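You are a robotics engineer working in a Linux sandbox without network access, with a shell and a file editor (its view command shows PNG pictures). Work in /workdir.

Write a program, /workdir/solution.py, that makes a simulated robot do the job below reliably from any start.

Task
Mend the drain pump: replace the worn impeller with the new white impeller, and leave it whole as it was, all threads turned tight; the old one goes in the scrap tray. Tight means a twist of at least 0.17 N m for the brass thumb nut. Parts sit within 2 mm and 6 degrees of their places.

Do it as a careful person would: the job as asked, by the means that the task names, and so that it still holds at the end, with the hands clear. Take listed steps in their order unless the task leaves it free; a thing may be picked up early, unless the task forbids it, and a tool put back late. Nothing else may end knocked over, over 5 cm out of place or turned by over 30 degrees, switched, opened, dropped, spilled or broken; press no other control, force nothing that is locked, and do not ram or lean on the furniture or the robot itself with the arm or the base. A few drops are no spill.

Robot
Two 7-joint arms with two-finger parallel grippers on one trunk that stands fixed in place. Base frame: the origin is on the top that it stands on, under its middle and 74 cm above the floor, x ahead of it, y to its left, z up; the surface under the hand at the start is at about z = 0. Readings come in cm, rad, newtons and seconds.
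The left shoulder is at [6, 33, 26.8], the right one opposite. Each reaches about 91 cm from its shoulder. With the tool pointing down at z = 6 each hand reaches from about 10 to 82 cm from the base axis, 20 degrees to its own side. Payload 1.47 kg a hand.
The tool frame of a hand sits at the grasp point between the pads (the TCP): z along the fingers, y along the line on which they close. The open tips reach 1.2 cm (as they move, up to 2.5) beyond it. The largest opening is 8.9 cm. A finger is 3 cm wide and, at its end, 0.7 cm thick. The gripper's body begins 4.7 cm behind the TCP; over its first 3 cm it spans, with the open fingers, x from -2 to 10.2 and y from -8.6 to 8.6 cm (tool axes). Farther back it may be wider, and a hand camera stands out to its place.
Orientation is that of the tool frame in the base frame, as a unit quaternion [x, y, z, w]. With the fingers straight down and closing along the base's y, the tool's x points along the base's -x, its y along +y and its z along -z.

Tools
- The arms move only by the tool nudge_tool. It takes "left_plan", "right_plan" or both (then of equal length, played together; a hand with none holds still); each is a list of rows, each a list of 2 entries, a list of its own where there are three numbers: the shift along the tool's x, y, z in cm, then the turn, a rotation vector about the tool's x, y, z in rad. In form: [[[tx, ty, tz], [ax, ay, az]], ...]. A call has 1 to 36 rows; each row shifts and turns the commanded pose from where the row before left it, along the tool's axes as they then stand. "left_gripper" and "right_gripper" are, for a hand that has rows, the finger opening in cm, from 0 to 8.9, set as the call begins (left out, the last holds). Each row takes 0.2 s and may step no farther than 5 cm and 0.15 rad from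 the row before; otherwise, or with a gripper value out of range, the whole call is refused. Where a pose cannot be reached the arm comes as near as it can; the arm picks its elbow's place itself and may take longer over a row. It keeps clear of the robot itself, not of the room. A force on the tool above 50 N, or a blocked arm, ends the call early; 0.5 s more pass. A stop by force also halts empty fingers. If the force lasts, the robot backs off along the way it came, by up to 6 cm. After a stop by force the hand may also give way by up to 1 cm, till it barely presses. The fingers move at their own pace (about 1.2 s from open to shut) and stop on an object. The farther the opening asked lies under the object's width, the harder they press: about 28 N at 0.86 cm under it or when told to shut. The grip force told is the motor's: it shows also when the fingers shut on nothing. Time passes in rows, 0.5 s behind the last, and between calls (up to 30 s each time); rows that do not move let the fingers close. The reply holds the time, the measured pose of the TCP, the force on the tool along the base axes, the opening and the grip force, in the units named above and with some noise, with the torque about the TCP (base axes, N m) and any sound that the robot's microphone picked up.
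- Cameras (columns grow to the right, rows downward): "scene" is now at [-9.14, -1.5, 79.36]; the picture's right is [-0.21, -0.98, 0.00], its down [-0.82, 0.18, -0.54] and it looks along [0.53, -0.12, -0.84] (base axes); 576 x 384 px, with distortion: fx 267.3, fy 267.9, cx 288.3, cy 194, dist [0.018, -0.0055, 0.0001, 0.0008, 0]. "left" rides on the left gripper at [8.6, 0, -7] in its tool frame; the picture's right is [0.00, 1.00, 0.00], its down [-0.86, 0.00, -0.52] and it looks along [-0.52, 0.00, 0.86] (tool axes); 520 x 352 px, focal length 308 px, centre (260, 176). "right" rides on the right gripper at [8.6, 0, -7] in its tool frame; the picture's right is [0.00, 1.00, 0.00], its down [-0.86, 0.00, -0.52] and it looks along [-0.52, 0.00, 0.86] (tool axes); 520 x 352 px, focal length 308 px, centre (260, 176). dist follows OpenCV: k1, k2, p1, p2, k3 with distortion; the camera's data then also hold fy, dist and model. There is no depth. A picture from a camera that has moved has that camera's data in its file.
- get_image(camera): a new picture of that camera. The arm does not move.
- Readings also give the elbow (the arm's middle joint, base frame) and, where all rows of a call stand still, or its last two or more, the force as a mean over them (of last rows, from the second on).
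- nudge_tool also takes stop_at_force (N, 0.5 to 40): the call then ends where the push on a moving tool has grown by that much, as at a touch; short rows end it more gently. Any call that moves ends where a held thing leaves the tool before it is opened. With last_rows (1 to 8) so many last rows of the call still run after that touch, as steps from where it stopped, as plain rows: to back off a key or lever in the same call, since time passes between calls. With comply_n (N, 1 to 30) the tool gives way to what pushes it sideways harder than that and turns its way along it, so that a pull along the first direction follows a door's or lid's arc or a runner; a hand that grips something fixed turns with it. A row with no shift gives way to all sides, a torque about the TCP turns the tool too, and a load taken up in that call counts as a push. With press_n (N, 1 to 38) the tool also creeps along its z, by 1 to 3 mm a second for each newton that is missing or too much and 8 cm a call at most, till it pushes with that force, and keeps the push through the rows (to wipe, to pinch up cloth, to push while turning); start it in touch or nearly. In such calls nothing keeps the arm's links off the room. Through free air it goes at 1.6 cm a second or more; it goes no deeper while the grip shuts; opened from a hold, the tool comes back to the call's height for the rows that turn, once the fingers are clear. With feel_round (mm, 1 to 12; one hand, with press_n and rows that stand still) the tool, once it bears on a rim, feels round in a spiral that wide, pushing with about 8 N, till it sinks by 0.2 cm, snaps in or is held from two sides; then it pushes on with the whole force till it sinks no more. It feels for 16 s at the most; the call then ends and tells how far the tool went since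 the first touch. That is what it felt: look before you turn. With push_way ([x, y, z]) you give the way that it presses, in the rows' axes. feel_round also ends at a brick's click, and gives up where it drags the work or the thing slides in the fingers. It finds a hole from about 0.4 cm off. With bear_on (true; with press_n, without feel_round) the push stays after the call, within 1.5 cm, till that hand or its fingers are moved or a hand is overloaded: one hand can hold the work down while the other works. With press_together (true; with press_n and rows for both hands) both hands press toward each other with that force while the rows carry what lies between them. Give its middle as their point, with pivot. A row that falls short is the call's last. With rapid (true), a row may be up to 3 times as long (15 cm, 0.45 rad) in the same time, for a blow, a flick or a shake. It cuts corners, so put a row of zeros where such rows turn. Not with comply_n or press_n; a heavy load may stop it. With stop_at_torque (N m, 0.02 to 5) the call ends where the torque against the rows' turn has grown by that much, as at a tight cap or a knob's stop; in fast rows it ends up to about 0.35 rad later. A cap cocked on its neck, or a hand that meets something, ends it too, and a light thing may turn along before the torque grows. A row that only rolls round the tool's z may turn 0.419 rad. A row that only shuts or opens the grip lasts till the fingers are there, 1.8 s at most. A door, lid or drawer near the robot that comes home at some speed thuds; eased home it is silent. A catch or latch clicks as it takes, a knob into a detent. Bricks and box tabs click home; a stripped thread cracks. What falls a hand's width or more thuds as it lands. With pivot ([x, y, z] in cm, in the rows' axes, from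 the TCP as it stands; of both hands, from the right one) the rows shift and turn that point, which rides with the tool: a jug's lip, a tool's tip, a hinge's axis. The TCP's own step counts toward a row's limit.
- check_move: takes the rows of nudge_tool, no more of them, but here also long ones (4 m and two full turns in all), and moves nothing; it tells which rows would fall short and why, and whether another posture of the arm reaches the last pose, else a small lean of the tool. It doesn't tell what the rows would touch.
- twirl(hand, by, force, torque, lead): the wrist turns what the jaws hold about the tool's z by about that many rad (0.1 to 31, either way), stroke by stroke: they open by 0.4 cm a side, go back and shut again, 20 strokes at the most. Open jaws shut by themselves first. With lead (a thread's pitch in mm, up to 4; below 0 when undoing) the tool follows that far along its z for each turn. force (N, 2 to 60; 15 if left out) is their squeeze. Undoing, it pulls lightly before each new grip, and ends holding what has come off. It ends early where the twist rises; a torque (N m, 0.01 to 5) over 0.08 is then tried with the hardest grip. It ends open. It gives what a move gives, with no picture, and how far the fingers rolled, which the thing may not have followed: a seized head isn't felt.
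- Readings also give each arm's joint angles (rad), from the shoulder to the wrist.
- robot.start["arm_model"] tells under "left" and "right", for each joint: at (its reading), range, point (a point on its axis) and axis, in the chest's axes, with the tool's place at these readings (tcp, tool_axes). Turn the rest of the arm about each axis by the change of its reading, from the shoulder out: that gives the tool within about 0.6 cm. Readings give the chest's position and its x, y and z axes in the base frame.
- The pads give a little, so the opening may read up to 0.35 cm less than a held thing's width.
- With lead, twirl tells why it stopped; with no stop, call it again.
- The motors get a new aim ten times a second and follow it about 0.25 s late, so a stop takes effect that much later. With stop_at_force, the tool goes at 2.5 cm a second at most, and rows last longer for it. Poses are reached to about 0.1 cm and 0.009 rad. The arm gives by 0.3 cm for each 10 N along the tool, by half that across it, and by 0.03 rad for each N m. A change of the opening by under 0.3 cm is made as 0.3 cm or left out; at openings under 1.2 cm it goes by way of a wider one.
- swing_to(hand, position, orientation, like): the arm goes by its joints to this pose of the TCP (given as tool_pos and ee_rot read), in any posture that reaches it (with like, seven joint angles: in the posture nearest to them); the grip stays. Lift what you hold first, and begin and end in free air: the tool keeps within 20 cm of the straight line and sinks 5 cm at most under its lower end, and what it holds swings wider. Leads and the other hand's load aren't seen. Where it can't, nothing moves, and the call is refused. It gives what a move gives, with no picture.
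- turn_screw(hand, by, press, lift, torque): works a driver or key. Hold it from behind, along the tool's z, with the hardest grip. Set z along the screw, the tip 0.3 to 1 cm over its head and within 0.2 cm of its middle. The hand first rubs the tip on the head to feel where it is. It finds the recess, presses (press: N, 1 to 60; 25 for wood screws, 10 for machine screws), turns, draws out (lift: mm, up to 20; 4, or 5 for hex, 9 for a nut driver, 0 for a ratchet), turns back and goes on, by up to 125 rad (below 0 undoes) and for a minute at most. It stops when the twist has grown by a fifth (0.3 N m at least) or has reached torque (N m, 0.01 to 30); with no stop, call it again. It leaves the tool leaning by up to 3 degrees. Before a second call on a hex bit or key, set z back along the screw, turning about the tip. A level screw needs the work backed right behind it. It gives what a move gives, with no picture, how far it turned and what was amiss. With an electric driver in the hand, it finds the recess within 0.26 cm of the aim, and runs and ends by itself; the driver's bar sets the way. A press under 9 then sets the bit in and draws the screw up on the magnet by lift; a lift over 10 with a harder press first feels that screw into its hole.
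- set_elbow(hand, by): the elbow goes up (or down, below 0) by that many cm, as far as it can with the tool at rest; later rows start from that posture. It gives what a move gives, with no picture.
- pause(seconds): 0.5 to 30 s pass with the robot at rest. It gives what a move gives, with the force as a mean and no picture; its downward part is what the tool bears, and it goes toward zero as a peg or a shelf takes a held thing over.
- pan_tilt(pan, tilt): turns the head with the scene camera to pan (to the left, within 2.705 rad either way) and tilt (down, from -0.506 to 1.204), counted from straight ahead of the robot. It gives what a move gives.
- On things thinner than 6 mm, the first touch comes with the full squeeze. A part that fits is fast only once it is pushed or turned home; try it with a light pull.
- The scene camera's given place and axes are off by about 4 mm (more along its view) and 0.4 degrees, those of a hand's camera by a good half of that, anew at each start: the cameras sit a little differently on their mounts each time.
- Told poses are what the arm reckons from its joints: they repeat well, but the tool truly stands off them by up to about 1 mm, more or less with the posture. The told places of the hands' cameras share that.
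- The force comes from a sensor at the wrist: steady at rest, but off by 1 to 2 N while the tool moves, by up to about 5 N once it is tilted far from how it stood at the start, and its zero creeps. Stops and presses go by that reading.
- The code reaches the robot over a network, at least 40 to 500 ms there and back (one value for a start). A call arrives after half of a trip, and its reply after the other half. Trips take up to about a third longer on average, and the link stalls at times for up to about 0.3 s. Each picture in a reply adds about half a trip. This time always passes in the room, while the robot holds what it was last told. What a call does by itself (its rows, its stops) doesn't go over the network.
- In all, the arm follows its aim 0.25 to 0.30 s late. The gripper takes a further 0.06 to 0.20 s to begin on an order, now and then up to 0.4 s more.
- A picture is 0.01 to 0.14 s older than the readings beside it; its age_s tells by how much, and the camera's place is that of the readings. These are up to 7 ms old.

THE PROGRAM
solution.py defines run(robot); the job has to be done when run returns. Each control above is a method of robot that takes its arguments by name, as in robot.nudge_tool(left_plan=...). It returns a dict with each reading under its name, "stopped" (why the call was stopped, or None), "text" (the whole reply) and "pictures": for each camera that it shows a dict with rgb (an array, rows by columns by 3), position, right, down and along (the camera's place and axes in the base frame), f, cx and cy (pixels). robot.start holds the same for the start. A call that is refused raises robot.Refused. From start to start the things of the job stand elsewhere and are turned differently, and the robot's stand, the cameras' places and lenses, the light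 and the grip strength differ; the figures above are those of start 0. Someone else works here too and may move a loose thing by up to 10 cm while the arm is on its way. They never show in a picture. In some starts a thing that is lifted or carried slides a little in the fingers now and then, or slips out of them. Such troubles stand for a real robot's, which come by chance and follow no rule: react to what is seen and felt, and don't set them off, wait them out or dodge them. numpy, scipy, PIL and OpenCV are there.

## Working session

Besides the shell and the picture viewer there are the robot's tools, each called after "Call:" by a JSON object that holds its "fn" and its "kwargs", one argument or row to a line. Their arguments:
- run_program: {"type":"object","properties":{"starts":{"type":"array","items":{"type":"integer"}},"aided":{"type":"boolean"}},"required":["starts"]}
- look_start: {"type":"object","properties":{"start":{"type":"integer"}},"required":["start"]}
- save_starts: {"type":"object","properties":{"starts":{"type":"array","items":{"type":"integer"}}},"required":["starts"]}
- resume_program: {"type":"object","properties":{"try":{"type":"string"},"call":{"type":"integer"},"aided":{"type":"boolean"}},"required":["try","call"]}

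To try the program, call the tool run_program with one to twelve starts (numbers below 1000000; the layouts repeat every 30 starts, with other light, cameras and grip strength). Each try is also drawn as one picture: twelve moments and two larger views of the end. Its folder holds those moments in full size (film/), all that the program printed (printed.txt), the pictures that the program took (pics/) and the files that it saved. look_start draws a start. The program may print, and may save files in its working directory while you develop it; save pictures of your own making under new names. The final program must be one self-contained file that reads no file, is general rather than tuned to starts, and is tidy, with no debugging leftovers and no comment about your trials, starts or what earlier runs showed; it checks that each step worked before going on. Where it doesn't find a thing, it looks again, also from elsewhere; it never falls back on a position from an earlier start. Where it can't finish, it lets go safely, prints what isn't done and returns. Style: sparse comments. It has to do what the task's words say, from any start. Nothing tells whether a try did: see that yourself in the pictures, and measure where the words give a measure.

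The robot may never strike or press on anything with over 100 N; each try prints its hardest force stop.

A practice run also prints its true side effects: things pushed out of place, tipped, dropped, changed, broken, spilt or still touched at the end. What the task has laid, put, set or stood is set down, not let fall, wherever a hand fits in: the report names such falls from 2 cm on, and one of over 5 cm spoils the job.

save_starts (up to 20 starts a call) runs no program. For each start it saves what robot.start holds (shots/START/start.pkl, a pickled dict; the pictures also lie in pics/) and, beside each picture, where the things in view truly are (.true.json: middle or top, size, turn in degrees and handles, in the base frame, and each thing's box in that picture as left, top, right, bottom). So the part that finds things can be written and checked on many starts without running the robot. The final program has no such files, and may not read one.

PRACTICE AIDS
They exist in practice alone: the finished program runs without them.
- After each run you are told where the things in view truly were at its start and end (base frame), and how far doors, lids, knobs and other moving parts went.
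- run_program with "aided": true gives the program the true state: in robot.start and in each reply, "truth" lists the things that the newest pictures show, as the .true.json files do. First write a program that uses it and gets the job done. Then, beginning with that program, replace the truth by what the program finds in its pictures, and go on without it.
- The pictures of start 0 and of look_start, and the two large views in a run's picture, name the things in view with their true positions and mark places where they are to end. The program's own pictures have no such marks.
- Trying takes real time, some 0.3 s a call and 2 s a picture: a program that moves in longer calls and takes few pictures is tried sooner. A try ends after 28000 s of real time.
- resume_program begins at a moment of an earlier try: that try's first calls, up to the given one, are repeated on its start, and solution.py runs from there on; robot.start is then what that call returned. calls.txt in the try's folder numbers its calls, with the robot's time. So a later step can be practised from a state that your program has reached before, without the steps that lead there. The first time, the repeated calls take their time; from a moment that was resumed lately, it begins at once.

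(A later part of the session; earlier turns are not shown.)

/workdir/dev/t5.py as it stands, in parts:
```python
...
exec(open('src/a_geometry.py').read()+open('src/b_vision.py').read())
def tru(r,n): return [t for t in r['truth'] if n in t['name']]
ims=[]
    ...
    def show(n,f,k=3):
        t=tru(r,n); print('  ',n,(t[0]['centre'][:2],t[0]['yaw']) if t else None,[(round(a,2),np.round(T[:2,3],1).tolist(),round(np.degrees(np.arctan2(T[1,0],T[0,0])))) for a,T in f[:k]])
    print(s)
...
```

```bash
cd /workdir; sed -i "s/def tru(r,n): return \[t for t in r\['truth'\] if n in t\['name'\]\]/def tru(r,n): return [t for t in r['truth'] if n in t['name'] and 'centre' in t]/; s/(round(a,2),/(round(float(a),2),/" dev/t5.py; python dev/t5.py
```

```text
0
   lid ([36.8, -10.0], -90.0) [(0.53, [36.6, -9.9], 2), (0.53, [36.5, -10.2], 5)]
   tray ([32.1, -39.8], -91.0) [(0.89, [32.2, -40.0], 90), (0.82, [32.4, -40.2], 5)]
   leaflet ([61.3, -22.8], -95.0) [(0.91, [61.5, -22.8], -4), (0.9, [61.7, -22.8], -4), (0.9, [8.0, 49.6], 7)]
   white ([52.2, 5.6], 81.0) [(0.94, [52.1, 5.3], -3), (0.93, [52.0, 5.3], 64)]
   0.1s
2
   lid ([31.8, -10.0], -90.0) [(0.57, [31.5, -9.7], 0), (0.56, [31.6, -10.1], 2)]
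   tray ([26.3, -41.7], -70.0) [(0.98, [26.0, -42.0], 110), (0.97, [26.0, -42.0], 110)]
   leaflet ([53.0, -0.5], -86.0) [(0.93, [53.1, -0.6], 4), (0.93, [53.1, -0.8], 4), (0.89, [7.7, 50.0], 8)]
   white ([22.6, 33.6], 84.0) []
   0.1s
3
   lid ([36.8, 5.0], -90.0) [(0.56, [37.4, 5.4], -178), (0.55, [37.1, 5.3], 3)]
   tray ([26.2, -21.4], -120.0) [(0.97, [26.1, -21.1], 60), (0.96, [26.1, -21.1], 60)]
   leaflet ([60.3, 14.8], -107.0) [(0.93, [61.2, 14.9], -17), (0.93, [60.8, 14.9], -19), (0.85, [10.0, -48.4], 23)]
   white ([31.9, 24.1], 70.0) [(0.92, [32.3, 24.6], -21), (0.88, [32.3, 24.8], 46)]
   0.1s
4
   lid ([31.8, 5.0], -90.0) [(0.49, [31.2, 4.2], 0), (0.47, [31.2, 4.6], 175)]
   tray ([34.1, -25.3], -112.0) [(0.93, [33.7, -25.8], 66), (0.92, [33.6, -25.8], 68)]
   leaflet ([63.1, 7.0], -90.0) [(0.92, [63.1, 6.5], 0), (0.92, [62.8, 6.6], 0), (0.86, [-0.1, 49.6], 35)]
   white ([30.7, 17.6], 127.0) [(0.96, [30.4, 17.0], 39), (0.91, [30.5, 17.0], 9)]
   0.1s
5
   lid ([36.8, 0.0], -90.0) [(0.54, [36.3, -0.3], 0), (0.54, [36.1, -0.3], 5)]
   tray ([37.0, -31.3], -78.0) [(0.97, [36.4, -31.8], 102), (0.96, [36.3, -31.8], 104)]
   leaflet ([58.8, 1.8], -105.0) [(0.93, [58.4, 1.6], -14), (0.93, [58.4, 1.6], -14), (0.88, [5.0, 49.8], 11)]
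   white ([24.7, -4.1], -154.0) [(0.93, [24.0, -4.5], 21), (0.9, [24.1, -4.5], 46)]
   0.1s
7
   lid ([31.8, -5.0], -90.0) [(0.51, [31.1, -5.4], 0), (0.49, [31.2, -5.1], 2)]
   tray ([27.9, -26.9], -76.0) [(0.95, [27.0, -26.9], 106), (0.95, [27.0, -26.8], 104)]
   leaflet None [(0.93, [61.4, -18.4], -4), (0.93, [61.4, -18.2], -1), (0.85, [0.1, -50.0], -33)]
   white ([41.1, -4.3], -165.0) []
   0.1s
9
   lid ([36.8, 0.0], -90.0) [(0.54, [36.3, -0.1], 178), (0.53, [36.3, -0.2], -7)]
   tray None [(0.96, [30.0, -33.2], 80), (0.95, [30.0, -33.3], 80)]
   leaflet ([56.4, 1.3], -76.0) [(0.92, [56.4, 1.2], 15), (0.92, [56.4, 1.4], 17), (0.82, [5.3, -50.0], -11)]
   white ([30.9, 15.8], -106.0) [(0.96, [30.6, 15.3], -10), (0.92, [30.5, 15.4], 39)]
   0.1s
11
   lid ([36.8, -5.0], -90.0) [(0.51, [36.7, -5.2], 0), (0.5, [36.8, -5.1], 9)]
   tray ([39.4, -42.7], -56.0) [(0.95, [39.4, -42.3], 123), (0.95, [39.4, -42.3], 123)]
   leaflet ([64.2, -1.2], -82.0) [(0.91, [64.8, -0.8], 8), (0.91, [64.9, -0.8], 7), (0.9, [7.7, 50.8], 8)]
   white ([32.5, 10.2], -28.0) [(0.94, [32.9, 10.6], 59), (0.91, [33.0, 10.5], 3)]
   0.1s
15
   lid ([21.8, 0.0], -90.0) [(0.52, [21.5, -0.4], -6), (0.52, [21.5, -0.8], 5)]
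   tray ([32.4, -30.9], -115.0) [(0.95, [32.2, -31.2], 65), (0.79, [32.2, -31.1], 166)]
   leaflet ([45.7, 0.0], -88.0) [(0.92, [45.7, -0.2], 3), (0.91, [45.9, -0.1], 3), (0.84, [4.6, 50.1], 14)]
   white ([11.9, 14.3], -126.0) [(0.98, [11.6, 14.0], 48), (0.96, [11.6, 14.0], 4)]
   0.1s
18
   lid ([31.8, 5.0], -90.0) [(0.57, [31.6, 5.8], 2), (0.56, [31.5, 5.4], 4)]
   tray None [(0.95, [23.8, -22.7], 100), (0.95, [23.8, -22.7], 100)]
   leaflet ([53.5, 14.1], -99.0) [(0.93, [53.4, 14.7], -8), (0.93, [53.2, 14.9], -9), (0.87, [1.8, 50.0], 25)]
   white ([21.6, 13.3], 48.0) [(0.94, [21.4, 14.1], 45), (0.94, [21.4, 14.1], 1)]
   0.1s
22
   lid ([36.8, -10.0], -90.0) [(0.54, [36.2, -10.3], 0), (0.52, [36.3, -11.0], 9)]
   tray ([31.7, -34.3], -77.0) [(0.94, [31.1, -34.4], 105), (0.94, [31.2, -34.6], 104)]
   leaflet ([56.1, 2.5], -76.0) [(0.92, [55.6, 1.8], 13), (0.92, [55.7, 1.9], 14), (0.9, [7.3, 49.5], 8)]
   white ([30.3, 0.3], -138.0) [(0.96, [29.7, -0.3], 46), (0.93, [29.7, -0.3], 6)]
   0.1s
27
   lid ([36.8, 15.0], -90.0) [(0.56, [35.9, 14.3], 178), (0.56, [36.1, 13.8], -7)]
   tray None [(0.96, [29.6, -19.9], 99), (0.96, [29.7, -19.9], 99)]
   leaflet ([56.8, 20.5], -87.0) [(0.92, [56.8, 19.4], 1), (0.92, [56.9, 19.1], 2), (0.9, [5.0, -50.4], -13)]
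   white ([26.2, 24.4], -67.0) [(0.94, [26.0, 23.5], 37), (0.93, [25.9, 23.5], 10)]
   0.1s
```

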